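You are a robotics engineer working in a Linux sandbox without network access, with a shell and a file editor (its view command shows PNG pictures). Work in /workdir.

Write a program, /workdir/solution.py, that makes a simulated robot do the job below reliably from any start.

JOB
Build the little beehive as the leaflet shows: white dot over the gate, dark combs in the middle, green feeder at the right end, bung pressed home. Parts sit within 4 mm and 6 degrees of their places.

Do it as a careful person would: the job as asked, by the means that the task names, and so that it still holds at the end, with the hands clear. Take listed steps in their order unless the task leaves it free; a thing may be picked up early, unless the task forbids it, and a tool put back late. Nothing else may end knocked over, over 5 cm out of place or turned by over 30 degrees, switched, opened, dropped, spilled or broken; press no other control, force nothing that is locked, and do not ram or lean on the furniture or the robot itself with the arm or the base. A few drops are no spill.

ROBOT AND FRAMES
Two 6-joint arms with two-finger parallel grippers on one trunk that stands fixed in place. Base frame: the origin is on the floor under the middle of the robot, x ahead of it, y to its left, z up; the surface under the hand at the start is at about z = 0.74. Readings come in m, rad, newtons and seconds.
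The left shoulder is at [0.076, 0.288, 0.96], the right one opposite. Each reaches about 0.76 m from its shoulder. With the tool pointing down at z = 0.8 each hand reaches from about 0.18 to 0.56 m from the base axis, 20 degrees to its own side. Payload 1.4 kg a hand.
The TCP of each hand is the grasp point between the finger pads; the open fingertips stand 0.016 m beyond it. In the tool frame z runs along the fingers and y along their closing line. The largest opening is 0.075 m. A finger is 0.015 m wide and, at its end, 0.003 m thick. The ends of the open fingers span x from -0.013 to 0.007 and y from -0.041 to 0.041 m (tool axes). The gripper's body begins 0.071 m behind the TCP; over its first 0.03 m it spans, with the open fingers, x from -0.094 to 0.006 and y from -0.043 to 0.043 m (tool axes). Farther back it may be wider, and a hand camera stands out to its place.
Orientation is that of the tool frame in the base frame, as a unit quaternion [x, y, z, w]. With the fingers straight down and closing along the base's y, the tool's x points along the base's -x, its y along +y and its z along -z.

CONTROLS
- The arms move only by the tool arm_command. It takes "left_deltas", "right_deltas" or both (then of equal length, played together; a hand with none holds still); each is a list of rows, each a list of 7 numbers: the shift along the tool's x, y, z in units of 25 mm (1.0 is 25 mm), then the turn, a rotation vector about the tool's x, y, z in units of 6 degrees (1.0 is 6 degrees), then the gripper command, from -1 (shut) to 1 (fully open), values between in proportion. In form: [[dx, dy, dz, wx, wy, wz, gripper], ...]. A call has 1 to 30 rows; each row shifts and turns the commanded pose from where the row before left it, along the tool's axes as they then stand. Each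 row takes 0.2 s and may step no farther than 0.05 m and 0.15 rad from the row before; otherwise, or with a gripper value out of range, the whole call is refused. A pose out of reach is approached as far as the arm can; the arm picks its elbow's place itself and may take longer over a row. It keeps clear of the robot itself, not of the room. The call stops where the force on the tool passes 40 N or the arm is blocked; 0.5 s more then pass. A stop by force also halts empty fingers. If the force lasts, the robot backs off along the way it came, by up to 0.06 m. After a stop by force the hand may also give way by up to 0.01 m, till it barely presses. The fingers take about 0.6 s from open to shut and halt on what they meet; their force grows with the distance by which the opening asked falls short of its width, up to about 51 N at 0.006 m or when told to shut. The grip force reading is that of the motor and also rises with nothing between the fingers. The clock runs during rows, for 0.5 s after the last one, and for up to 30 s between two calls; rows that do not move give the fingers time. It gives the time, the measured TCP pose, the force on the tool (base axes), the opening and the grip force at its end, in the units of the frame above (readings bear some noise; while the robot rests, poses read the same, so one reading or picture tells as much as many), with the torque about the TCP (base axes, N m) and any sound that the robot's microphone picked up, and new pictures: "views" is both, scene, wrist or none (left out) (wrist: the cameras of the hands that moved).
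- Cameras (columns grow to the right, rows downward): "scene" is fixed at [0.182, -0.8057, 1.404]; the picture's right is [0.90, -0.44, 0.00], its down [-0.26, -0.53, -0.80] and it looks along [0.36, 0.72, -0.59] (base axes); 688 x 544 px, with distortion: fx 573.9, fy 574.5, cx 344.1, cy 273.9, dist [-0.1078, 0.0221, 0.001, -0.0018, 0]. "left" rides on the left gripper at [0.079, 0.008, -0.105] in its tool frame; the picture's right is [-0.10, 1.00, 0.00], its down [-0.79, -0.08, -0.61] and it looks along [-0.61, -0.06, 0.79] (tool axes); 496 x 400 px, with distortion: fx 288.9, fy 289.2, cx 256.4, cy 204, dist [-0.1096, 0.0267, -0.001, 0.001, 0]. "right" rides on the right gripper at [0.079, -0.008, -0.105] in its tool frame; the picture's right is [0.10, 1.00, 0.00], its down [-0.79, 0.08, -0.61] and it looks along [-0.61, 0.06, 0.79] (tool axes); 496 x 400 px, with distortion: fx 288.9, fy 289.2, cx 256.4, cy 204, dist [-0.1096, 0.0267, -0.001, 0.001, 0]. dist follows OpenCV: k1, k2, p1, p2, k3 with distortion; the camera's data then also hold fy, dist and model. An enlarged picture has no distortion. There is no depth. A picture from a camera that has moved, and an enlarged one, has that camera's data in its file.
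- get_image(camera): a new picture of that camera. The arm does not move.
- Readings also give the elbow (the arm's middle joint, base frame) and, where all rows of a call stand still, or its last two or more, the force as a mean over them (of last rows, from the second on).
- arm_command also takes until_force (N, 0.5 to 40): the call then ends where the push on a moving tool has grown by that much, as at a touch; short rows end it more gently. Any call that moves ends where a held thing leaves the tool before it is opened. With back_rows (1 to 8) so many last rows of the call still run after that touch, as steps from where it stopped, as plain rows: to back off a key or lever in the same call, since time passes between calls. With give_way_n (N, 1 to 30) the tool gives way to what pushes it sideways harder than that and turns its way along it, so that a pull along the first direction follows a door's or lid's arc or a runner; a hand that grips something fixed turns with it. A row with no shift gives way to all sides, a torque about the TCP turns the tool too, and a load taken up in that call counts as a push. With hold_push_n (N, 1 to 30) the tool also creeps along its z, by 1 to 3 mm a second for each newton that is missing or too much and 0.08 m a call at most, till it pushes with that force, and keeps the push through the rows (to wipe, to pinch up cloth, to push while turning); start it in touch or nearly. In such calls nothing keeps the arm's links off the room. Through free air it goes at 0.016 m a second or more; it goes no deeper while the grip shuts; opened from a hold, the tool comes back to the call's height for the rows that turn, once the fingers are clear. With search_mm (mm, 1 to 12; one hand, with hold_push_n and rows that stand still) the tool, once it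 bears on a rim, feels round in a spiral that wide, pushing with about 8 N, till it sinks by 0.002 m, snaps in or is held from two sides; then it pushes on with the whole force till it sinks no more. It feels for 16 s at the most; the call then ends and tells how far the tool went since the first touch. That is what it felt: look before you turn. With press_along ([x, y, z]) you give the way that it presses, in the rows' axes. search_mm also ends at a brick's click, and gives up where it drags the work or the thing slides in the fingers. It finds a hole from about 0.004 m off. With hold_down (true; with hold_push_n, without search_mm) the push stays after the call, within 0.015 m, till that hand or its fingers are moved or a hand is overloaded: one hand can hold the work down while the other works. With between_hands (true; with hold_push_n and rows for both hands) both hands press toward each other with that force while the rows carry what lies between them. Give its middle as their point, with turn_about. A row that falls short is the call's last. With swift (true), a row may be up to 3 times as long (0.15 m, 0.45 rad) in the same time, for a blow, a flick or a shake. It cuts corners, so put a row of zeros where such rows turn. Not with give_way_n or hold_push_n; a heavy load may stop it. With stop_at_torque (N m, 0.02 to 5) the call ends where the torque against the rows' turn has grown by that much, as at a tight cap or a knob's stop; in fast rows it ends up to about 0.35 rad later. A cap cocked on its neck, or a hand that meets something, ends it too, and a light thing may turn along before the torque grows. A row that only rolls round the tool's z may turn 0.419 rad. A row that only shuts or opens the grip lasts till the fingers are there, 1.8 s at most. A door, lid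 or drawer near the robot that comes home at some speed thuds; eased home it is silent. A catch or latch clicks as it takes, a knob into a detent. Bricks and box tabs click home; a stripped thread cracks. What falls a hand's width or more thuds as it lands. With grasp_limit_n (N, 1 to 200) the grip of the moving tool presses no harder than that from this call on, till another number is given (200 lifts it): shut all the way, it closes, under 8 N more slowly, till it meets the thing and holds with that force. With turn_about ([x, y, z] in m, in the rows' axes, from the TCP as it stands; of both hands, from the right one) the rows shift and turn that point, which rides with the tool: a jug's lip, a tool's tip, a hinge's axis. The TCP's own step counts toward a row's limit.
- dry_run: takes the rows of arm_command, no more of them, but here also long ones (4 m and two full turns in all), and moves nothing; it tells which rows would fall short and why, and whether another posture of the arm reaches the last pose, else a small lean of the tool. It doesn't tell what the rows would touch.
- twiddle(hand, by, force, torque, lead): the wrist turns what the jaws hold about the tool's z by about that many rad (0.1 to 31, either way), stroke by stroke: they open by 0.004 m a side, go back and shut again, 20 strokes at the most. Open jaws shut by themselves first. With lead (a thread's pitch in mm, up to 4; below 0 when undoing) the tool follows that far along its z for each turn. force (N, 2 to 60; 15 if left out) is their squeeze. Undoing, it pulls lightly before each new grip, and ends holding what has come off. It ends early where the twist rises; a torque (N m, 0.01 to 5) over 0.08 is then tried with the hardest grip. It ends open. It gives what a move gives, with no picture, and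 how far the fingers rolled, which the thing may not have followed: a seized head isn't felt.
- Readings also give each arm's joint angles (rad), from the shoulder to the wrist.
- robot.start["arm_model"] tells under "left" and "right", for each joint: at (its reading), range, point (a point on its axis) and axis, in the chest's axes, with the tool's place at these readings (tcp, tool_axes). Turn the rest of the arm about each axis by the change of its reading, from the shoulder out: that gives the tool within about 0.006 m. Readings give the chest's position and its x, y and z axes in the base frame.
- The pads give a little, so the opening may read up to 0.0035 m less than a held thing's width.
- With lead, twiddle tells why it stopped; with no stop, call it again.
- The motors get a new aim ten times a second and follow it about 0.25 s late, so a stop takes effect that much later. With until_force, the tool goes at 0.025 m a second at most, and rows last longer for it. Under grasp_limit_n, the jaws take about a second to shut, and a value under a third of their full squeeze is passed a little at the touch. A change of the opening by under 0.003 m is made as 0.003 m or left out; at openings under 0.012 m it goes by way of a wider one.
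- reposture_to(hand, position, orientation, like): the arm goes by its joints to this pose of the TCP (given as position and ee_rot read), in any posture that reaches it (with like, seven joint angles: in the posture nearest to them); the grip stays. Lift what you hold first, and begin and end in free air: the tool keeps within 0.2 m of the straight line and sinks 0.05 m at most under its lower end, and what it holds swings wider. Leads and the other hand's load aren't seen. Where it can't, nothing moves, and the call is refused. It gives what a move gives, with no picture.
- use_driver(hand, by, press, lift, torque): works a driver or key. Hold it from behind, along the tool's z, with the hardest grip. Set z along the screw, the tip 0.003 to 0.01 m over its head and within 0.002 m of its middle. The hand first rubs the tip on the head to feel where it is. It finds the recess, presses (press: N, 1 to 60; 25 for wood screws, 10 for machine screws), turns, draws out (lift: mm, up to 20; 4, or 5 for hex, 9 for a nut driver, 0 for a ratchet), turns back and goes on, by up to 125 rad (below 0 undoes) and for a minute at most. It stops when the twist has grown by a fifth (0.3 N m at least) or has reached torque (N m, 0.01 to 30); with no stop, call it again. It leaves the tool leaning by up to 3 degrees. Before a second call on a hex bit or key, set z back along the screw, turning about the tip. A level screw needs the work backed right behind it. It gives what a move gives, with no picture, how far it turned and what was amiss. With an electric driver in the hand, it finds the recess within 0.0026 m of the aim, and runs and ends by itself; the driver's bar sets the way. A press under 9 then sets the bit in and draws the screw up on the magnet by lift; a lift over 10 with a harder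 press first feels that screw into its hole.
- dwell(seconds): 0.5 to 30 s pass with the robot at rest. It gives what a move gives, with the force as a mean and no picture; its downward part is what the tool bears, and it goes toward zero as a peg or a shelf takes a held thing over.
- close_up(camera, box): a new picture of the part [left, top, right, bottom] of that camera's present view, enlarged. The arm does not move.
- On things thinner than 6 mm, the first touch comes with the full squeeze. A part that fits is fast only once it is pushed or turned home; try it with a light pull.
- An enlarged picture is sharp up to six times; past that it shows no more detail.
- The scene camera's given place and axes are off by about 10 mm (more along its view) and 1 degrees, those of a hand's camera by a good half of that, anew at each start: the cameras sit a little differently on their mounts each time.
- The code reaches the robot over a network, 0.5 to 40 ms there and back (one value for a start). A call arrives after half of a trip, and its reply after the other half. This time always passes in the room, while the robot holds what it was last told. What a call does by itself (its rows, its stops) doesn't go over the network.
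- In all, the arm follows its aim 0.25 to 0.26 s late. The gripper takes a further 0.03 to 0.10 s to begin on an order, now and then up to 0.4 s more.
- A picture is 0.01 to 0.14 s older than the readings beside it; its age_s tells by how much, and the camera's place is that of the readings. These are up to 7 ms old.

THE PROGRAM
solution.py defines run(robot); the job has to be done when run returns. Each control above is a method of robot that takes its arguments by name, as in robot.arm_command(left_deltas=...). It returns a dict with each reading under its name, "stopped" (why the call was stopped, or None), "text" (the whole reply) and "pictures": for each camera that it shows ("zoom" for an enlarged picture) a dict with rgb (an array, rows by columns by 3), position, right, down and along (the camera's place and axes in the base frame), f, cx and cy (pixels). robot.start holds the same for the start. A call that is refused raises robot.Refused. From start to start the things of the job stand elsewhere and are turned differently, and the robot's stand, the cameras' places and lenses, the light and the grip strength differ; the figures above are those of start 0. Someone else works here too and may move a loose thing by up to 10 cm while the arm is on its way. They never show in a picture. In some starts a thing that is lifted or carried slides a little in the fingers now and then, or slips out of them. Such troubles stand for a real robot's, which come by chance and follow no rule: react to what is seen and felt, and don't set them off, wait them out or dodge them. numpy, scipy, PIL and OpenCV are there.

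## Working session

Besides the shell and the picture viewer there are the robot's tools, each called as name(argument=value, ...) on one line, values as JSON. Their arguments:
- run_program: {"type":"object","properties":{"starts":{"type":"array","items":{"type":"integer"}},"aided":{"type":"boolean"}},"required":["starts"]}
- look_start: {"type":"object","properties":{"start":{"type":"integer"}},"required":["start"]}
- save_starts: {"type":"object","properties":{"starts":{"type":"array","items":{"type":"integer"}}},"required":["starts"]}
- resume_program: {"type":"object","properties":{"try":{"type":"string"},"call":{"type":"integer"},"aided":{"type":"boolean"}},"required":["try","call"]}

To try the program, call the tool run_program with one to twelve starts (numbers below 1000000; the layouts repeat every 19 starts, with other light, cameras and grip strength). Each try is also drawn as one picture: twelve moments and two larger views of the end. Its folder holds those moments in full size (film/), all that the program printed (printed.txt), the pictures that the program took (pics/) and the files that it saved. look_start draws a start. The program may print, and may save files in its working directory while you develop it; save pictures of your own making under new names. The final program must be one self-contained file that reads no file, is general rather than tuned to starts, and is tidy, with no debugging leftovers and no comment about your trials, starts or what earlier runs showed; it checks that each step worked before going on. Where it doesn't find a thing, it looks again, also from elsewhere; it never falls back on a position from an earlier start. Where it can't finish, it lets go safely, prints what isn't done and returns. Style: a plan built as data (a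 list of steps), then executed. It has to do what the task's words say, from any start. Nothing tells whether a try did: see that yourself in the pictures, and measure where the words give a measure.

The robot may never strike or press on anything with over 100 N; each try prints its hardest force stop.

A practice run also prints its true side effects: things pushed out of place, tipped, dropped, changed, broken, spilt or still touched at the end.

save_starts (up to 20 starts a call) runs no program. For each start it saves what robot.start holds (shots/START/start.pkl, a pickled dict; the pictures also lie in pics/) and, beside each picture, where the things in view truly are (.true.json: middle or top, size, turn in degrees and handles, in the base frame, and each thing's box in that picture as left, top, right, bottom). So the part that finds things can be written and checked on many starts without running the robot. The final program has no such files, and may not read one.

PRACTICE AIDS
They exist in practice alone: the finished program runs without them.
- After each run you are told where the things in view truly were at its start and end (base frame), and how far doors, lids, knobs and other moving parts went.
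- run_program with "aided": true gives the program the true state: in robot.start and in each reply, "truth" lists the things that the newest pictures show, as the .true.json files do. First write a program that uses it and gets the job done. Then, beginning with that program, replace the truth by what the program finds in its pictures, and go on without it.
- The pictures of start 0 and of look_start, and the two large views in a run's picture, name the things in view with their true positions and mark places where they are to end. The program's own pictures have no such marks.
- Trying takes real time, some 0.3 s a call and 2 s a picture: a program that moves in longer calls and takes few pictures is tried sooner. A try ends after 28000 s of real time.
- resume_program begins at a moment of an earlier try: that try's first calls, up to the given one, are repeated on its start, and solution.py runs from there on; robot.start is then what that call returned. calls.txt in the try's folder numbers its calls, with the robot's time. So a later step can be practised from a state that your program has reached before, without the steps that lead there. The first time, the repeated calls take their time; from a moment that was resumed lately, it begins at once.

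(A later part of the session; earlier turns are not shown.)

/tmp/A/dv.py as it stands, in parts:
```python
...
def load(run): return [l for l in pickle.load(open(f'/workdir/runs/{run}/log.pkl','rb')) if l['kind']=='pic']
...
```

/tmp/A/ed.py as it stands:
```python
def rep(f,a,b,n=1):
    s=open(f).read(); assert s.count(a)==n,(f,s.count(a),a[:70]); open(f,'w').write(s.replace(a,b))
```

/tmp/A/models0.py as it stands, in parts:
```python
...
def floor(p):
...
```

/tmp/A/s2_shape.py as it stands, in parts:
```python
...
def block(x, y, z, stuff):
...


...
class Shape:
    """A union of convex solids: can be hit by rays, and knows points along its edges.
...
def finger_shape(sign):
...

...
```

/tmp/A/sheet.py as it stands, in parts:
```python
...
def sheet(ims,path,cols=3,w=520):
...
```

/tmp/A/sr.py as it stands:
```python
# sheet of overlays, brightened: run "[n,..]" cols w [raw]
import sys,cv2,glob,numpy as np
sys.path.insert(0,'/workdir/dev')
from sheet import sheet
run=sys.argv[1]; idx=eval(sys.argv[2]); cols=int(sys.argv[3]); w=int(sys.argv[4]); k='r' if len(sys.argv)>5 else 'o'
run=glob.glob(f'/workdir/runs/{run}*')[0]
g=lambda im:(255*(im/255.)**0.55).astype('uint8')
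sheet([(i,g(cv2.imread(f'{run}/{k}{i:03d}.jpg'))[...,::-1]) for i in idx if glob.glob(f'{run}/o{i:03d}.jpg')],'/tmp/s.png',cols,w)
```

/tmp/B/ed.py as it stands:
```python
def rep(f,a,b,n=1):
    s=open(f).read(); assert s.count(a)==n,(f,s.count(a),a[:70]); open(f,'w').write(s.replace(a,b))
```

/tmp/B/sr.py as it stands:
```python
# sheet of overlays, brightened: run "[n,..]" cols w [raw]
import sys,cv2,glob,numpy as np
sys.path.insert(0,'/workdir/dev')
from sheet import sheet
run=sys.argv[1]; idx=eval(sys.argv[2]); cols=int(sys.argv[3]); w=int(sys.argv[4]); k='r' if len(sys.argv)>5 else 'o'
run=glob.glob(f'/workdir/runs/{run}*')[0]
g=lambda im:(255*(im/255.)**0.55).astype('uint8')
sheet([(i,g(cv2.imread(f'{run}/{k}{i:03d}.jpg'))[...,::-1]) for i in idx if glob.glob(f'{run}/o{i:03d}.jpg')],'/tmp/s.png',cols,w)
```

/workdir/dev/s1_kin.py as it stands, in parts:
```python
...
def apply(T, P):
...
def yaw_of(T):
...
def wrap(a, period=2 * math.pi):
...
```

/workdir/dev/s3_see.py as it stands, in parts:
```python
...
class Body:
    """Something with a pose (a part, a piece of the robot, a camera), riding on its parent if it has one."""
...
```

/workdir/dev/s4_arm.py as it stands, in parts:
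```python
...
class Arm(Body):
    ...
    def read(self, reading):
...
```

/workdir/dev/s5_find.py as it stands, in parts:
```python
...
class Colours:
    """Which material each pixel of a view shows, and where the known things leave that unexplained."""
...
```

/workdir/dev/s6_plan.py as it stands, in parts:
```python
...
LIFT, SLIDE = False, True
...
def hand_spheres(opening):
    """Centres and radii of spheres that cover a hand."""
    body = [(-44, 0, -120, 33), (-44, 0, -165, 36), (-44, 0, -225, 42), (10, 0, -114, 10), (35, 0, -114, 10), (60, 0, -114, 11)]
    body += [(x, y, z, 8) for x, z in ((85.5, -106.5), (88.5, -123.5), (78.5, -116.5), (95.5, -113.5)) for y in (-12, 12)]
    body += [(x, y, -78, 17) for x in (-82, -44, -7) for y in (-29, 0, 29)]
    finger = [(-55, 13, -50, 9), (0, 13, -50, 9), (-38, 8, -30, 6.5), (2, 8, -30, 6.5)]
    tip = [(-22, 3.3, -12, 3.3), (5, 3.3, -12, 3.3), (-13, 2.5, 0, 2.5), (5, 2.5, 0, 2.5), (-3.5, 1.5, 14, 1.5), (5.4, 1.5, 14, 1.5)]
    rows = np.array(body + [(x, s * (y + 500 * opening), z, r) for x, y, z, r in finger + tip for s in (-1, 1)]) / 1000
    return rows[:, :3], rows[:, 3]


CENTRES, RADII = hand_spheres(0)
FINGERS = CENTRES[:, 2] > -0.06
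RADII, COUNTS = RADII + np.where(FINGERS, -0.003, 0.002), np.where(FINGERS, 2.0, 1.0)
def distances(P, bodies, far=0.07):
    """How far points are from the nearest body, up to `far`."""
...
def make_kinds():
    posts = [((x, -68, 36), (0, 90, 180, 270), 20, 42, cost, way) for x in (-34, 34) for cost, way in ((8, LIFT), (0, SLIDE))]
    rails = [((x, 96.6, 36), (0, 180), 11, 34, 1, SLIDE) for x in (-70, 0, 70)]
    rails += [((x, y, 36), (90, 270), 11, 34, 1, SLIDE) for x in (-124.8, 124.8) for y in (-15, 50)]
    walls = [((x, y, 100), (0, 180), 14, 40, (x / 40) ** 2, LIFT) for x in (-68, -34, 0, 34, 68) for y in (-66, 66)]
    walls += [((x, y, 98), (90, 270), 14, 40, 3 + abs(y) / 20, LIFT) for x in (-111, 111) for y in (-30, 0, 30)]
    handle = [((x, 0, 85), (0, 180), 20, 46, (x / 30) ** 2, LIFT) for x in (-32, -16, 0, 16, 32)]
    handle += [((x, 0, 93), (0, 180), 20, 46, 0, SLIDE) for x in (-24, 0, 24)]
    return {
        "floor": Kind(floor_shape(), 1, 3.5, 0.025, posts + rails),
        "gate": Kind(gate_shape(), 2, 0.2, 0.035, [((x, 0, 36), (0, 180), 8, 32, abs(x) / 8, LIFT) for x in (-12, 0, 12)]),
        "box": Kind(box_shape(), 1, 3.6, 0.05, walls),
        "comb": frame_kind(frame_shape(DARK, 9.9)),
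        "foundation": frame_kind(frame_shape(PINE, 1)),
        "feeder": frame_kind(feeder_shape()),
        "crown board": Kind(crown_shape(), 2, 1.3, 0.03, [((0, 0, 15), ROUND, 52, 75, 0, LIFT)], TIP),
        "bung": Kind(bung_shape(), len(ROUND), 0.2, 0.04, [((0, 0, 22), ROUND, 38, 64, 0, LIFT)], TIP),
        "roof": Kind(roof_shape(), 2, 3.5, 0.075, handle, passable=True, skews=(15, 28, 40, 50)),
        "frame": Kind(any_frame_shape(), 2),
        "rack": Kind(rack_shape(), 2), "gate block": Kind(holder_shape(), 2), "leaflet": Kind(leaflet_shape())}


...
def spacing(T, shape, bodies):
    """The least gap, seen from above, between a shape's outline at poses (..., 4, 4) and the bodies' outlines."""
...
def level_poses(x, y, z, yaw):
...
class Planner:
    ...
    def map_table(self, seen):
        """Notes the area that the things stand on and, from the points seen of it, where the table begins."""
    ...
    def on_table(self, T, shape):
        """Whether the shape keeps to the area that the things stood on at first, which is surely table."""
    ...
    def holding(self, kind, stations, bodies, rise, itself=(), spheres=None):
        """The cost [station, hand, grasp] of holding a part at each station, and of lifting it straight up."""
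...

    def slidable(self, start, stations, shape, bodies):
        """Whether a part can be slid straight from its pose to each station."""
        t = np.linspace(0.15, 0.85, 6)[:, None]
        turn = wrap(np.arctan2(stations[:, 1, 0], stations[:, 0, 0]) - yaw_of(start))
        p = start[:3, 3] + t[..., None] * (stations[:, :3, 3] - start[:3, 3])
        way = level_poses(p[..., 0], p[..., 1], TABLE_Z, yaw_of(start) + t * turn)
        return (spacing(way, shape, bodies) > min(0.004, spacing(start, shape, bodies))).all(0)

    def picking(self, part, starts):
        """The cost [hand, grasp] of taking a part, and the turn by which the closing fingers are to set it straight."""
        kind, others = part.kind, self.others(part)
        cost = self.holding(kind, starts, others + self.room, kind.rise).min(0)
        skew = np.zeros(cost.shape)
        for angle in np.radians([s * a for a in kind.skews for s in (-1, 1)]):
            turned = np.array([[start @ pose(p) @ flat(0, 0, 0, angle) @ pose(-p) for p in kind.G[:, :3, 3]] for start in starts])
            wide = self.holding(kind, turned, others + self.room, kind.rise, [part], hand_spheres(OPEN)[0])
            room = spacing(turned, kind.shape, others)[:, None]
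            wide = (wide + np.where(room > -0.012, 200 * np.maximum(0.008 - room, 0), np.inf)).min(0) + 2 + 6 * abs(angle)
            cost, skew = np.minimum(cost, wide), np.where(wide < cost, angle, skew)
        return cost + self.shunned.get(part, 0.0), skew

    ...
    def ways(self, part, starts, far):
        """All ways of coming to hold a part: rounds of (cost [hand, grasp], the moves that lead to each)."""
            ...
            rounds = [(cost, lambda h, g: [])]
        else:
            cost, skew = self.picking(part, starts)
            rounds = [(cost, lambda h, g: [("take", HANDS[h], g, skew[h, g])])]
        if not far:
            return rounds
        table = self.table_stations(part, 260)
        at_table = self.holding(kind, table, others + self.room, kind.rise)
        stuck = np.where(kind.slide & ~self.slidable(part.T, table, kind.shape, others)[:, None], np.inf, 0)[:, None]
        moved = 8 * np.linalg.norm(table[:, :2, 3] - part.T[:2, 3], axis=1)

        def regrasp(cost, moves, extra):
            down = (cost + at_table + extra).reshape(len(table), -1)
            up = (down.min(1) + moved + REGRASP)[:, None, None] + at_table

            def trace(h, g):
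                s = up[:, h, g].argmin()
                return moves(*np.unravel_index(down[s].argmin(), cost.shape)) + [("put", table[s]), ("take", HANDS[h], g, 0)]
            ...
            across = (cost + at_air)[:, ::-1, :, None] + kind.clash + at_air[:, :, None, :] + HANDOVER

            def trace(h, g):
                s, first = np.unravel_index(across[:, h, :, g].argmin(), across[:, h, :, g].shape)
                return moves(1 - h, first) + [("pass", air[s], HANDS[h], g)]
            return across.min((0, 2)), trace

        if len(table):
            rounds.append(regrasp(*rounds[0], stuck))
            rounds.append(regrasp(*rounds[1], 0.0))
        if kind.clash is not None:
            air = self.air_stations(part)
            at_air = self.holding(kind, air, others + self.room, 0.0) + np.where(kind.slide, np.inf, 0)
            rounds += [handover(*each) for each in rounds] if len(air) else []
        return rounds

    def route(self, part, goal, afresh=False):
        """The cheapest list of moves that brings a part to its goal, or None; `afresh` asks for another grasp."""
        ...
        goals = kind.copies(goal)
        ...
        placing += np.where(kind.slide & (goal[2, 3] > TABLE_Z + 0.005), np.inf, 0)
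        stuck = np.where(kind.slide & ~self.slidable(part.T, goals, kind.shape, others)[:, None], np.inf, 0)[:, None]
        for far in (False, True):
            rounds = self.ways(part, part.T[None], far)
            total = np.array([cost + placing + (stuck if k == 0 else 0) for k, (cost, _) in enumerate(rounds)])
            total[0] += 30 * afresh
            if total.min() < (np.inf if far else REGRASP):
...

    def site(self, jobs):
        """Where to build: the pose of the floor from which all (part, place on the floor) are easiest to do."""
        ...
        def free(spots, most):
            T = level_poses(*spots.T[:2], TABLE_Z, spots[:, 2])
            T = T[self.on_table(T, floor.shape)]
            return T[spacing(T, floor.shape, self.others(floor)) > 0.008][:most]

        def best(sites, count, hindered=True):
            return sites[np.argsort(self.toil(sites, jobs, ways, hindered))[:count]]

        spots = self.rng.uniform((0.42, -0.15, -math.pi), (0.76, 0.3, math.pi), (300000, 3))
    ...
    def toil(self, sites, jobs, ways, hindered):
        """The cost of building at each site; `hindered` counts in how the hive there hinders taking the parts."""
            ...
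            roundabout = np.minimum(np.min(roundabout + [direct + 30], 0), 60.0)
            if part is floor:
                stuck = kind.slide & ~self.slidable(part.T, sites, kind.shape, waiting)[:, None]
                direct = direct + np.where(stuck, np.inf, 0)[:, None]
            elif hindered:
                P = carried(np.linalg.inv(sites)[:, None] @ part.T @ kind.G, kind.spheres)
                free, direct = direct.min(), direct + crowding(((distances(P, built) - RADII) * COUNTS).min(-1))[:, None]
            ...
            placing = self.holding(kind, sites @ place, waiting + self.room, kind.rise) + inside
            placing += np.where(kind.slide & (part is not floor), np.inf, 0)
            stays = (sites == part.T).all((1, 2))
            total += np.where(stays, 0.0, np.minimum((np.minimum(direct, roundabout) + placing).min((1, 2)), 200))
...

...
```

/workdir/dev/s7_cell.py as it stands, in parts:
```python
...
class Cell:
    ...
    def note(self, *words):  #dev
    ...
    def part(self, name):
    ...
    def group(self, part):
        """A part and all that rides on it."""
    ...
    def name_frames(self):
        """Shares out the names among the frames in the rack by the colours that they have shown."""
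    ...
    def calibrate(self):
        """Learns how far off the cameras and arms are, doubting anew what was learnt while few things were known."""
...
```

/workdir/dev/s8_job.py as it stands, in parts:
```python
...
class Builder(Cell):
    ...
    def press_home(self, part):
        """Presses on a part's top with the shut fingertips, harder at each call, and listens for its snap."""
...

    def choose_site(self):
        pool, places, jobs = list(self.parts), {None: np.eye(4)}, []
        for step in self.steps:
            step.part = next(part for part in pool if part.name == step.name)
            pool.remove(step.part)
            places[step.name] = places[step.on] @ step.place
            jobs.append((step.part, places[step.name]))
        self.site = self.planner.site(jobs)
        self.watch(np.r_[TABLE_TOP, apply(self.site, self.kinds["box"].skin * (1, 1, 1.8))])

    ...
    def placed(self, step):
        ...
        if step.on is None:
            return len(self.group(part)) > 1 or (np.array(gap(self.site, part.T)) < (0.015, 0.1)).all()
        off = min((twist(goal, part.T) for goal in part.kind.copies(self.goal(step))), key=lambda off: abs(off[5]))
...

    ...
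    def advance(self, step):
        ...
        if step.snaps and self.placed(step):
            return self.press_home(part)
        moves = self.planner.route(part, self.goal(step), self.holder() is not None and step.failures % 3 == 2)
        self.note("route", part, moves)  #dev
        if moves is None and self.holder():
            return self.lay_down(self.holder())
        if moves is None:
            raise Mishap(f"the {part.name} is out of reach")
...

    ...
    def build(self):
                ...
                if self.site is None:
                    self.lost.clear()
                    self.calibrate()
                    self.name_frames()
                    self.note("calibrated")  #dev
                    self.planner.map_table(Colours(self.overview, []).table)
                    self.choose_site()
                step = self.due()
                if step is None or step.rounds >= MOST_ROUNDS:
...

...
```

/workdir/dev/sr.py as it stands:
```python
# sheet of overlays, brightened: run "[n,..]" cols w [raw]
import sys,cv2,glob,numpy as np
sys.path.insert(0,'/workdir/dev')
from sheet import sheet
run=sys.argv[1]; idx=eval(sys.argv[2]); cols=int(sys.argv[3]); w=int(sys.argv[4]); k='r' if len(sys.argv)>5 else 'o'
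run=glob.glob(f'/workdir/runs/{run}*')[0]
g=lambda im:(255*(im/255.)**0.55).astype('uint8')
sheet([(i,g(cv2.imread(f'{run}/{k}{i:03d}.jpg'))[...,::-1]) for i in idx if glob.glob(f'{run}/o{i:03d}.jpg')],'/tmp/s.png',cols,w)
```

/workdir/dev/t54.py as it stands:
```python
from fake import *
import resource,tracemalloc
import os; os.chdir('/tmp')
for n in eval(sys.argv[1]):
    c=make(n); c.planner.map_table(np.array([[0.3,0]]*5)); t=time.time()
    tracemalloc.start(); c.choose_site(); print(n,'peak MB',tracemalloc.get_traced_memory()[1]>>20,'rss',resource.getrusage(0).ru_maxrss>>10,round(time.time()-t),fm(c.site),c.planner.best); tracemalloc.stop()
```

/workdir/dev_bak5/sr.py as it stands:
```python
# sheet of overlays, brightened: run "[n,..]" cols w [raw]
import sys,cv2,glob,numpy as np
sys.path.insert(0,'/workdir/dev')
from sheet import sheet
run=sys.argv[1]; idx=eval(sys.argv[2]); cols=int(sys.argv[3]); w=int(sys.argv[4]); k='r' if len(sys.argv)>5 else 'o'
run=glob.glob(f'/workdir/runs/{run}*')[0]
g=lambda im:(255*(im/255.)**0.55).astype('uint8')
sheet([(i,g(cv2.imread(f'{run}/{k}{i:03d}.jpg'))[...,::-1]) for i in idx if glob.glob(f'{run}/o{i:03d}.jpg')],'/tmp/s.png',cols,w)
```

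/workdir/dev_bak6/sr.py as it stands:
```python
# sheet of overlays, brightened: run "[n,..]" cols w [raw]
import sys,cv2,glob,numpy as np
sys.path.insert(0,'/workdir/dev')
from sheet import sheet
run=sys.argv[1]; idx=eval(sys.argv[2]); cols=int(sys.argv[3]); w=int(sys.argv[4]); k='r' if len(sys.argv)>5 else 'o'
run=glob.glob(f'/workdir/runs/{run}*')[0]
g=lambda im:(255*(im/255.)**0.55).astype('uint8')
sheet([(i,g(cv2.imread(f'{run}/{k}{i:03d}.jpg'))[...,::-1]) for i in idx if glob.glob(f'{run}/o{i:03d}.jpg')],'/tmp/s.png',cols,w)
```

```bash
cd /workdir/dev; cat > /tmp/e.py <<'E'
from ed import rep
f='s6_plan.py'
rep(f,'''        kind, others = part.kind, self.others(part)
        cost = self.holding(kind, starts, others + self.room, kind.rise).min(0)
''','''        kind, others = part.kind, self.others(part)
        riders = [other for other in self.parts if other.parent is part]
        cost = self.holding(kind, starts, others + riders + self.room, kind.rise).min(0)
''')
rep(f,'''        stuck = np.where(kind.slide & ~self.slidable(part.T, goals, kind.shape, others)[:, None], np.inf, 0)[:, None]
        for far in (False, True):
            rounds = self.ways(part, part.T[None], far)
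            total = np.array([cost + placing + (stuck if k == 0 else 0) for k, (cost, _) in enumerate(rounds)])
''','''        placing += self.stuck(part, goals)
        for far in (False, True):
            rounds = self.ways(part, part.T[None], far)
            total = np.array([cost + placing for cost, _ in rounds])
''')
s=open(f).read(); a=s.index('    def slidable'); b=s.index('    def picking')
s=s[:a]+'''    def stuck(self, part, stations):
        """The cost [station, 1, grasp] of sliding: infinite where something stands in the straight way."""
        start, others, t = part.T, self.others(part), np.linspace(0.15, 0.85, 6)[:, None]
        turn = wrap(np.arctan2(stations[:, 1, 0], stations[:, 0, 0]) - yaw_of(start))
        p = start[:3, 3] + t[..., None] * (stations[:, :3, 3] - start[:3, 3])
        way = level_poses(p[..., 0], p[..., 1], TABLE_Z, yaw_of(start) + t * turn)
        free = (spacing(way, part.shape, others) > min(0.004, spacing(start, part.shape, others))).all(0)
        return np.where(part.kind.slide & ~free[:, None, None], np.inf, 0)

'''+s[b:]
open(f,'w').write(s)
rep(f,'''        stuck = np.where(kind.slide & ~self.slidable(part.T, table, kind.shape, others)[:, None], np.inf, 0)[:, None]
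''','')
rep(f,"regrasp(*rounds[0], stuck)","regrasp(*rounds[0], self.stuck(part, table))")
rep(f,'''            if part is floor:
                stuck = kind.slide & ~self.slidable(part.T, sites, kind.shape, waiting)[:, None]
                direct = direct + np.where(stuck, np.inf, 0)[:, None]
            elif hindered:
''','''            if hindered and part is not floor:
''')
rep(f,'''            placing += np.where(kind.slide & (part is not floor), np.inf, 0)
''','''            placing += self.stuck(part, sites) if part is floor else np.where(kind.slide, np.inf, 0)
''')
rep(f,'''            return sites[np.argsort(self.toil(sites, jobs, ways, hindered))[:count]]
''','''            toil = [self.toil(sites[k:k + 200], jobs, ways, hindered) for k in range(0, len(sites), 200)]
            return sites[np.argsort(np.concatenate(toil))[:count]]
''')
f='s8_job.py'
rep(f,'''    def choose_site(self):
        pool, places, jobs = list(self.parts), {None: np.eye(4)}, []
        for step in self.steps:
            step.part = next(part for part in pool if part.name == step.name)
            pool.remove(step.part)
            places[step.name] = places[step.on] @ step.place
            jobs.append((step.part, places[step.name]))
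        self.site = self.planner.site(jobs)
''','''    def prepare(self):
        """Gets to know the cameras and the table, and gives each step its part."""
        self.lost.clear()
        self.calibrate()
        self.name_frames()
        self.note("calibrated")  #dev
        self.planner.map_table(Colours(self.overview, []).table)
        pool = list(self.parts)
        for step in self.steps:
            step.part = next(part for part in pool if part.name == step.name)
            pool.remove(step.part)
        self.choose_site()

    def choose_site(self):
        places = {None: np.eye(4)}
        jobs = []
        for step in self.steps:
            places[step.name] = places[step.on] @ step.place
            if step.on is None or not self.placed(step):
                jobs.append((step.part, places[step.name]))
        self.site = self.planner.site(jobs)
        self.note("site", self.site[:2, 3] * 1000, math.degrees(yaw_of(self.site)), self.planner.detail)  #dev
''')
rep(f,'''            return len(self.group(part)) > 1 or (np.array''','''            return self.part("box").parent is part or (np.array''')
rep(f,'''            return self.press_home(part)
        moves =''','''            return self.press_home(part)
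        if step.on is None and step.rounds > 1:
            self.choose_site()
            if self.placed(step):
                return None
        moves =''')
rep(f,'''                    self.lost.clear()
                    self.calibrate()
                    self.name_frames()
                    self.note("calibrated")  #dev
                    self.planner.map_table(Colours(self.overview, []).table)
                    self.choose_site()
''','''                    self.prepare()
''')
E
PYTHONPATH=. python3 /tmp/e.py; grep -n "slidable" s*.py; export OMP_NUM_THREADS=1 OPENBLAS_NUM_THREADS=1; sed -i 's/c.choose_site()/c.planner.map_table=lambda x:0; c.prepare()/' t54.py; python3 t54.py "[14,12,8]"; ./lg.sh 029_start72 335 475
```

```text
14 peak MB 553 rss 734 35 (503,10,740,-96) 19.481419012061647
12 peak MB 435 rss 734 24 (599,80,740,122) 32.116546967064565
8 peak MB 435 rss 734 24 (663,59,740,-61) 47.73343057887216
[335 658s 894] aimed [0.8] [-0.5 -1.9  7.8 -0.7  0.   0.4] | err [-0.7  0.1  0.8] t1
[336 661s 898] dipped [ 0.3 -0.3 -1.   0.2 -0.3  0.5] | err [-1.4  0.6 -1. ] t0
[341 666s 906] left [ 0.  -0.2  0.2  0.1 -0.1  0.5] | err [-1.2  0.4  0.2] t0
[341 666s 906] ROUTE bung (464,-115,739,1) l35[-4  2]>(530,55,878,-30) 2.5
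[354 694s 954] at grasp [ 1.6 10.4 -2.9  2.   0.8  0.8]
[354 694s 954] MISHAP the fingers did not get to the bung
[357 701s 965] ROUTE bung (464,-116,739,1) r45[-6  0]>(531,54,878,10) 2.4
[370 741s 1011] at grasp [-13.4  -8.2 -21.   -3.2   3.8   0.3]
[370 741s 1011] MISHAP the fingers did not get to the bung
[372 746s 1017] ROUTE bung (464,-116,739,0) l45[-6  0]>(530,54,878,10) 2.5
[382 783s 1051] at grasp [-0.6  0.1 -0.2 -0.  -0.1  0.1]
[397 810s 1089] aimed [0.6] [ 1.1 -1.3  8.2 -0.2 -0.3  0. ] | err [ 0.  -0.2 -0.3] t1
[398 812s 1091] dipped [-0.2  1.1 -9.7  1.2  1.1  0.1] | err [ 0.8  0.1 -1.2] t1
[405 820s 1101] left [ 0.1 -0.2  0.2  0.5 -0.1  0. ] | err [-0.3 -0.1 -0.3] t0
[405 820s 1101] ROUTE crown board (538,62,867,92) l35[4 2]>(533,60,868,89) 0.5
[409 829s 1112] at grasp [ 1.   0.1  0.   0.1 -0.  -0. ]
[423 848s 1142] aimed [0.6] [-0.4 -1.   7.4 -0.1  0.5 -0.2] | err [-2.1  1.2  0.4] t1
[424 850s 1144] dipped [-0.4 -0.2  0.1  0.5  0.3 -0.3] | err [-2.   0.6 -0.9] t1
[429 855s 1151] left [-1.   0.2  0.7  0.1 -0.4 -0.3] | err [-1.2  0.2  0.7] t0
[433 861s 1157] over 0.4976910114432528 [-1.4 -0.4 -6.6 -0.   0.   0.2]
[434 863s 1158] touch [-1.2 -0.3 -1.8 -0.2 -0.4  0.2] | err [-0.3 -0.1 -0.4] t0
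[435 867s 1165] REPLY {'heard': 'snap'}
[435 867s 1165] push [-1.5 -0.6 -0.3 -0.2 -0.5  0.2] | err [-0.3 -0.   0.6] t0
[439 870s 1173] ROUTE roof (665,-246,739,94) r70[-32   0]~-28>(533,59,856,89) 9.1
[447 900s 1196] at grasp [ 0.8  0.2 -0.8 -0.1 -0.3  0. ]
[461 923s 1231] aimed [0.8] [-0.3 -1.1  8.8  0.  -0.2 -0.2] | err [-1.1  0.6 -0.3] t0
[462 926s 1234] dipped [-1.8 -0.1 -6.4  1.4  0.4 -0.3] | err [ 0.1  1.7 -1.4] t2
[467 933s 1244] aimed [0.5] [-0.  -0.9  6.1 -0.1 -0.4  0.2] | err [-0.   1.2  0.1] t0
[468 935s 1246] dipped [-0.   0.2 -1.9  0.4 -0.2  0.3] | err [-0.2  0.5 -1.9] t0
[473 939s 1252] left [ 1.  -0.1  0.6 -0.1 -0.2  0.4] | err [-1.2  0.3  0.5] t0
[475 952s 1259] END []
[475 952s 1259] robot calls took 1102
```

```bash
cd /workdir/dev; awk -F'[][ ]' '$2>=341 && $2<=383' ../runs/029_start72/log.txt | cut -c1-200; cat t36.py; python3 t36.py 029_start72 345 356 | cut -c1-170
```

```text
[341 666s 906]   o140  
[341 666s 906] left [ 0.  -0.2  0.2  0.1 -0.1  0.5] | err [-1.2  0.4  0.2] t0
[341 666s 906] ROUTE bung (464,-115,739,1) l35[-4  2]>(530,55,878,-30) 2.5
[345 677s 922]   o142 cro:0.5/150/0.4 left[ 1.  -2.2  1.   0.   0.3  0.5] 
[354 694s 954] at grasp [ 1.6 10.4 -2.9  2.   0.8  0.8]
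[354 694s 954] MISHAP the fingers did not get to the bung
[357 701s 965] ROUTE bung (464,-116,739,1) r45[-6  0]>(531,54,878,10) 2.4
[364 729s 992]   o144 box:0.7/117/0.2 flo:0.5/114/0.4 cro:0.2/162/0.2 righ[ 0.1  2.6 -0.3  0.2  0.   0.4] BAD crown board
[364 729s 992]   o146 box:0.7/124/0.2 flo:0.5/113/0.4 
[370 741s 1011] at grasp [-13.4  -8.2 -21.   -3.2   3.8   0.3]
[370 741s 1011] MISHAP the fingers did not get to the bung
[372 746s 1017] ROUTE bung (464,-116,739,0) l45[-6  0]>(530,54,878,10) 2.5
[380 778s 1044]   o148 box:0.0/87/0.1 rac:0.3/130/0.2 flo:0.4/101/0.4 cro:0.1/147/0.1 gat:0.1/40/0.2 left[ 2.3 -0.3 -0.8 -0.1  0.2  0.4] BAD box rack crown board gate
[380 778s 1045]   o150 flo:0.4/101/0.4 left[ 2.1 -0.5 -0.2 -0.2  0.2  0.3] 
[382 783s 1051] at grasp [-0.6  0.1 -0.2 -0.  -0.1  0.1]
[383 784s 1052] gap 0.0361
from lab import *
import sys,glob,re
def load(run): return pickle.load(open(glob.glob('/workdir/runs/'+run+'*')[0]+'/log.pkl','rb'))
st,log=load(sys.argv[1])
if len(sys.argv)>4:
    st,l0=load(sys.argv[4]); log=l0[:int(sys.argv[5])]+log
a,b=int(sys.argv[2]),int(sys.argv[3])
cmd={h:read_pose(st,h) for h in SIDE}
for n,(name,k,r) in enumerate(log,1):
    for h in SIDE:
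        rows=k.get(h+'_deltas')
        if rows:
            cs=[]
            for row in rows: cmd[h]=cmd[h]@nudge(np.r_[np.array(row[:3])*.025,np.array(row[3:6])*math.radians(6)]); cs.append(cmd[h])
            T=read_pose(r,h); q=joints_of(h,r[h+'_joint angles'])
            if r['stopped']: cmd[h]=T
            if a<=n<=b: print(n,h[0],len(rows),'p',T[:3,3]*1e3,'q',np.round(q*1e3).astype(int),'lead',np.round((ik(h,cs[-2])[0]-q)*1e3).astype(int),'rest',np.round((ik(h,cs[-1])[0]-q)*1e3).astype(int),'F',np.array(r[h+'_wrist_force']),r[h+'_finger_gap'],(r['stopped'] or '')[:18],r.get('heard',''))
346 l 6 p [ 454.1 -123.   825.2] q [-869  951 1129  480 -295 -497] lead [19 28 -9 17 -1 -8] rest [16 12 -9  9 -1 -1] F [-3.7  1.1  1.4] 0.0634  
347 l 6 p [ 454.1 -122.9  824.9] q [-869  951 1127  480 -297 -499] lead [24 37 -6  9  3  2] rest [21 21 -6  9  3  2] F [-5.4  2.5  2.5] 0.0634  
348 l 6 p [ 454.1 -122.9  824.8] q [-869  953 1127  480 -295 -499] lead [24 41 -7 22  0  1] rest [21 25 -6 14  0  1] F [-5.8  3.6  0.9] 0.0634  
349 l 9 p [ 456.1 -128.8  784.3] q [-866 1021 1175  346 -274 -513] lead [ 22  37  -2  35 -11   5] rest [ 19  21  -9  42 -17  11] F [-0.7 -1.8  2.6] 0.0632  
350 l 6 p [ 456.6 -128.2  783.9] q [-866 1021 1176  344 -274 -508] lead [ 30  20   9  34 -18  14] rest [ 27  20   2  26 -12   8] F [-1.8 -3.3  2.7] 0.0631  
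351 l 6 p [ 456.  -128.1  782.3] q [-867 1021 1183  333 -276 -504] lead [ 24  17  10  55 -24  14] rest [ 21  17   4  47 -18   7] F [-3.7  0.5  2.1] 0.0631  
352 l 6 p [ 456.  -128.   782.3] q [-867 1021 1183  333 -277 -504] lead [ 24  17   4  67 -36   6] rest [ 21  17   4  59 -30   6] F [-0.9 -4.1  2.4] 0.0631  
353 l 6 p [ 455.9 -127.8  782.2] q [-867 1021 1183  335 -277 -506] lead [ 24  17   4  70 -46   7] rest [ 21  17   4  62 -40   7] F [ 0.1 -3.7  0.2] 0.0632  
354 l 6 p [ 455.9 -127.6  782.2] q [-867 1021 1183  335 -279 -506] lead [ 24  17   4  70 -44   7] rest [ 21  17   4  63 -38   7] F [ 0.2 -3.   1.6] 0.0632  
355 l 9 p [ 444.8 -120.5  804.3] q [-873  974 1157  464 -272 -504] lead [ 19 -25 -25  33 -35   9] rest [ 17  -9 -19  26 -37   6] F [ 2.1 -6.  -2.6] 0.0634  
356 l 9 p [ 444.3 -109.8  840.6] q [-866  916 1105  600 -288 -504] lead [  5  -6 -28  19  -8  10] rest [  3  10 -22  11 -10   6] F [-0.8  0.9 -0.2] 0.0637  
```

```bash
cd /workdir/dev; python3 sr.py 029_start72 "[140,141,142,143,144,145,148,149]" 4 400
```

```text
(no output)
```

View /tmp/s.png

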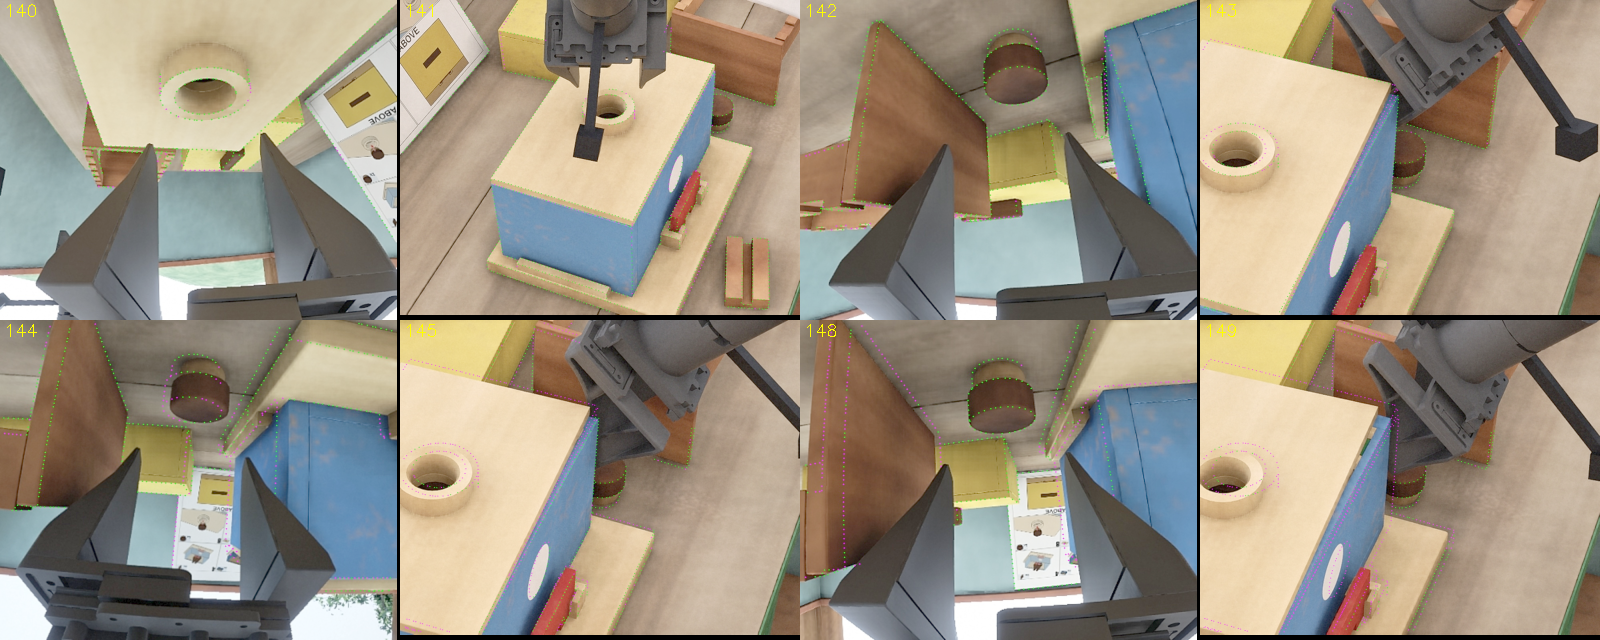

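```bash
cd /workdir/dev; cat > t56.py <<'E'
from lab import *
import glob
K=make_kinds()
d=glob.glob('/workdir/runs/'+sys.argv[1]+'*')[0] if (sys:=__import__('sys')) else 0
S=pickle.load(open(d+'/snaps.pkl','rb'))
for n,T,cam,f,c,dist,parts in S:
    if n in eval(sys.argv[2]):
        B=[Body(nm,K[nm].shape,t) for nm,t in parts if nm in K]
        rb=[(nm,t) for nm,t in parts if nm not in K]
        h=0 if sys.argv[3]=='left' else len(rb)//2
        hand,f1,f2=rb[h][1],rb[h+1][1],rb[h+2][1]; g=np.linalg.norm(f1[:3,3]-f2[:3,3])
        for dz in (0,0.02,0.04):
            o=''
            for nm,P in (('f-',apply(f1,finger_shape(-1).points)),('f+',apply(f2,finger_shape(1).points)),('palm',apply(hand,Shape([block((-94,6),(-43,43),(-92,-64),BLACK)]).points))):
                dd=np.array([distances(P-dz*UP,[b]) if b.name!='bung' else np.full(len(P),1) for b in B]); i,j=np.unravel_index(dd.argmin(),dd.shape)
                o+=f' {nm} {dd.min()*1e3:.0f} {B[i].name} at {apply(inv(hand),P[j])*1e3}'
            C,R=hand_spheres(g); dd=distances(apply(hand,C)-dz*UP,[b for b in B if b.name!='bung'])-RADII
            print(n,dz,o,'| spheres',round(dd.min()*1e3),C[dd.argmin()]*1e3)
E
python3 t56.py 029_start72 "[142]" left; python3 t56.py 029_start72 "[144]" right;  python3 t56.py 029_start72 "[148]" left; python3 -c "
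import cv2
a=cv2.imread('/workdir/runs/029_start72/o143.jpg'); b=cv2.imread('/workdir/runs/029_start72/r141.jpg')
cv2.imwrite('/tmp/s.png',cv2.hconcat([(255*(a/255.)**0.6).astype('uint8'),(255*(cv2.resize(b,a.shape[1::-1])/255.)**0.6).astype('uint8')]))"
```

```text
142 0  f- 10 rack at [-27.  -38.8 -13.3] f+ 2 box at [ -9.7  53.4 -49.7] palm 10 crown board at [-16.  43. -64.] | spheres 6 [  0.   44.8 -50. ]
142 0.02  f- 5 rack at [-37.5 -42.9 -23.5] f+ 1 box at [-22.5  54.8 -66. ] palm 10 crown board at [-16.  43. -64.] | spheres 6 [  0.   44.8 -50. ]
142 0.04  f- 0 rack at [-48.7 -47.3 -34.4] f+ 1 box at [-22.5  54.8 -66. ] palm 10 crown board at [-35.7  43.  -92. ] | spheres 5 [-38.  -39.8 -30. ]
144 0  f- 3 rack at [  8.8 -52.5 -46.4] f+ 1 crown board at [-52.2  49.  -37.8] palm 15 crown board at [-46.3  43.  -64. ] | spheres 5 [-55.   45.2 -50. ]
144 0.02  f- -0 rack at [  9.  -54.7 -60.4] f+ -4 crown board at [-63.4  53.4 -48.7] palm 7 crown board at [-62.9  43.  -64. ] | spheres -1 [-55.   45.2 -50. ]
144 0.04  f- -1 rack at [  2.5 -55.2 -66. ] f+ -4 box at [-71.2  54.4 -56.7] palm 6 crown board at [-90.2  43.  -64. ] | spheres -1 [-55.   45.2 -50. ]
148 0  f- -0 rack at [  8.9 -52.9 -48.3] f+ 3 crown board at [-57.1  50.6 -42.6] palm 13 rack at [  6.  -42.2 -64. ] | spheres 2 [  0.  -44.8 -50. ]
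148 0.02  f- -2 rack at [  8.9 -53.8 -54.3] f+ -1 crown board at [-68.4  53.8 -53.8] palm 8 rack at [  6.  -43.  -69.4] | spheres 2 [  0.  -44.8 -50. ]
148 0.04  f- -3 rack at [ -3.5 -54.9 -66. ] f+ -1 crown board at [-79.5  54.8 -66. ] palm 8 rack at [-16. -43. -92.] | spheres 2 [  0.  -44.8 -50. ]
```

View /tmp/s.png

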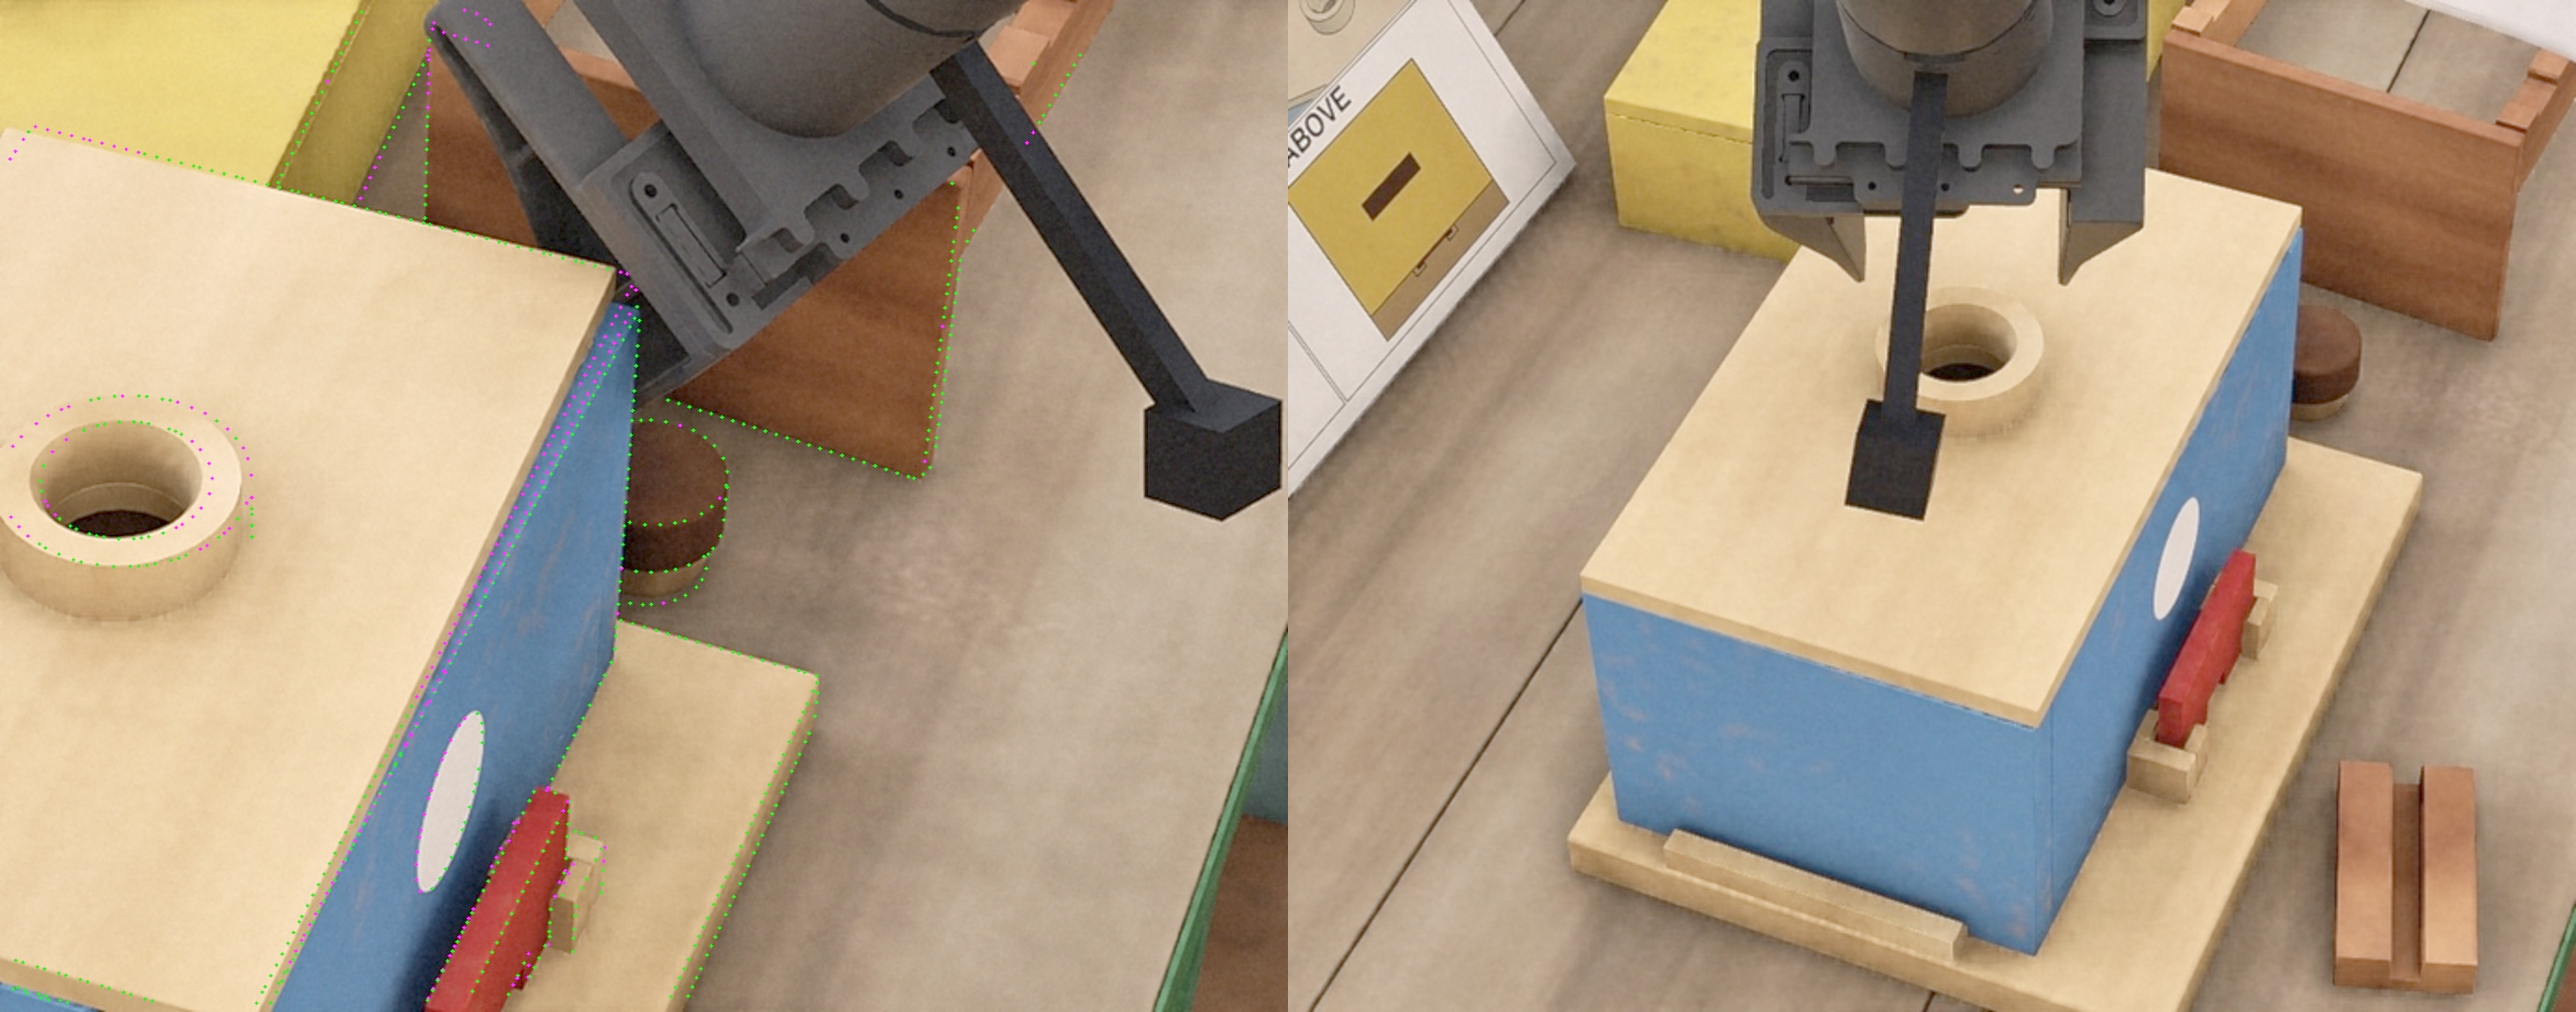

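```bash
cd /workdir/dev; cat > /tmp/e.py <<'E'
from ed import rep
f='s6_plan.py'
rep(f,'''    finger = [(-55, 13, -50, 9), (0, 13, -50, 9), (-38, 8, -30, 6.5), (2, 8, -30, 6.5)]
''','''    finger = [(x, 14, -62, 9) for x in (-69, -46, -23, 0)] + [(x, 12, -46, 8) for x in (-53, -26, 1)]
    finger += [(-38, 8, -30, 6.5), (2, 8, -30, 6.5)]
''')
rep(f,"FINGERS = CENTRES[:, 2] > -0.06","FINGERS = CENTRES[:, 2] > -0.04")
rep(f,"ROUND, 38, 64, 0, LIFT","ROUND, 38, 58, 0, LIFT")
rep(f,'''            T = level_poses(*spots.T[:2], TABLE_Z, spots[:, 2])
            T = T[self.on_table(T, floor.shape)]
            return T[spacing(T, floor.shape, self.others(floor)) > 0.008][:most]
''','''            heaps = [level_poses(*some.T[:2], TABLE_Z, some[:, 2]) for some in np.array_split(spots, len(spots) // 20000 + 1)]
            heaps = [T[self.on_table(T, floor.shape)] for T in heaps]
            return np.concatenate([T[spacing(T, floor.shape, self.others(floor)) > 0.008] for T in heaps])[:most]
''')
E
PYTHONPATH=. python3 /tmp/e.py;  export OMP_NUM_THREADS=1 OPENBLAS_NUM_THREADS=1; python3 t54.py "[14,15]"; awk -F'[][ ]' '$2>=382 && $2<=400' ../runs/029_start65/log.txt | cut -c1-200;  awk -F'[][ ]' '$2>=439 && $2<=456' ../runs/029_start72/log.txt | cut -c1-200; python3 t36.py 029_start65 383 394 | cut -c1-170
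```

```text
14 peak MB 155 rss 298 32 (503,10,740,-96) 19.63751277665242
15 peak MB 160 rss 302 29 (537,40,740,160) 25.50074087269295
[382 762s 1060]   o147  
[382 762s 1061] ROUTE roof (787,-306,739,176) r70[32  0]=(350,-60,920,-100)l62[-32   0]>(628,-13,856,-42) 13.2
[386 772s 1071]   o149  righ[1.3 0.7 1.4 0.1 0.1 0. ] 
[388 776s 1075] at grasp [ 0.5  0.1 -1.   0.2  0.5  0.6]
[389 778s 1077] gap 0.0218
[392 781s 1085]   o151 roo:1.0/280/0.9 rac:0.0/58/0.1 roof[-4.7 -0.2  4.3 -0.2  1.3 -0.4] BAD rack
[392 781s 1085]   o153 roo:1.0/280/0.9 roof[-4.7 -0.2  4.3 -0.2  1.3 -0.4] 
[399 803s 1120]   o155 roo:0.9/169/0.8 rac:0.5/47/0.2 
[439 870s 1172]   o186  
[439 870s 1173] ROUTE roof (665,-246,739,94) r70[-32   0]~-28>(533,59,856,89) 9.1
[446 896s 1194]   o188 rac:0.3/122/0.2 BAD rack
[446 896s 1194]   o190  righ[2.1 0.3 0.  0.3 0.4 0.3] 
[447 900s 1196] at grasp [ 0.8  0.2 -0.8 -0.1 -0.3  0. ]
[448 901s 1198] gap 0.0218
[451 902s 1201]   o192 roo:0.9/185/0.9 lea:0.1/78/0.1 rac:0.2/103/0.2 righ[ 0.9  1.   1.5 -0.1  0.6  0. ] roof[ 8.2  1.  -0.3 -0.1 -0.4 -0.6] BAD leaflet rack
[451 902s 1202]   o194 roo:0.9/172/0.9 roof[ 9.   2.  -1.   0.   0.2 -0.5] 
[454 906s 1208]   o196 roo:0.9/284/0.9 lea:0.0/54/0.1 rac:0.3/88/0.2 BAD leaflet rack
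[454 906s 1208]   o198 roo:0.9/284/0.9 
383 r 30 p [ 758.6 -272.2  911.3] q [  79 1005 1164 -346  192  105] lead [ 10  30 -21  -2   5   2] rest [ -6 -14   5 -16 -21  -4] F [6.3 1.1 1. ] 0.0463  
384 r 9 p [ 747.2 -305.4  878.7] q [   2 1009 1260 -407   57   73] lead [-3 14 -6  3 -6 -2] rest [  0  -2 -14  14   1   3] F [-1.3  0.4  0.1] 0.0463  
387 r 9 p [ 745.9 -306.3  837.5] q [   0 1091 1269 -487   56   72] lead [ -5  13 -18  -7  -8  -2] rest [ -2  -3 -13   4  -1   2] F [-0.1  0.3 -0.2] 0.0463  
388 r 6 p [ 747.7 -308.1  841.3] q [   0 1091 1269 -504   68   72] lead [ 0 -4 -4 -3  5  3] rest [ 0 -4 -4  8 -2  3] F [ 1.6 -0.3 -0.6] 0.0463  
389 r 3 p [ 747.7 -308.1  841.3] q [   0 1091 1269 -504   68   72] lead [ 0 -4 -4  8 -2  3] rest [ 0 -4 -4  8 -2  3] F [1.4 0.2 0.4] 0.0218  
390 r 13 p [ 733.9 -308.1  888.1] q [   0  948 1251 -244   70   72] lead [   0  -56  -54 -140    1    3] rest [   0  -38  -46 -155    0    3] F [ 0.7  0.5 -2.1] 0.0218 st
393 r 30 p [ 526.  -194.4 1028.4] q [  37   94 2023 -171 -622 -222] lead [ -4  -8 -96  27 -15   7] rest [  2 -28 -73  31 -43  -8] F [ 5.3 -0.6 -3.9] 0.0218  
394 r 25 p [334.5 -98.4 999.1] q [  248  -269  2391    87 -1021  -628] lead [  -1  -15 -100   40  -44   24] rest [ -4  -7 -92  30 -54  18] F [ 0.6  0.1 -4.7] 0.0218  
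```

```bash
cd /workdir/dev; python3 -c "
import cv2,numpy as np
from sheet import sheet
g=lambda f:(255*(cv2.imread('../runs/'+f)[...,::-1]/255.)**0.6).astype('uint8')
sheet([(f,g('029_start%s.jpg'%f)) for f in '65/o149 65/o150 65/o151 65/o152 72/o188 72/o189 72/o192 72/o193'.split()],'/tmp/s.png',4,420)"; sed -n 1,200p s1_kin.py | grep -n "LIMBS\|def chain" 
```

```text
101:LIMBS = ((UPPER, 42, 0), (FORE, 38, 25), (WRIST, 35, 45))
117:def chain(hand, q):
```

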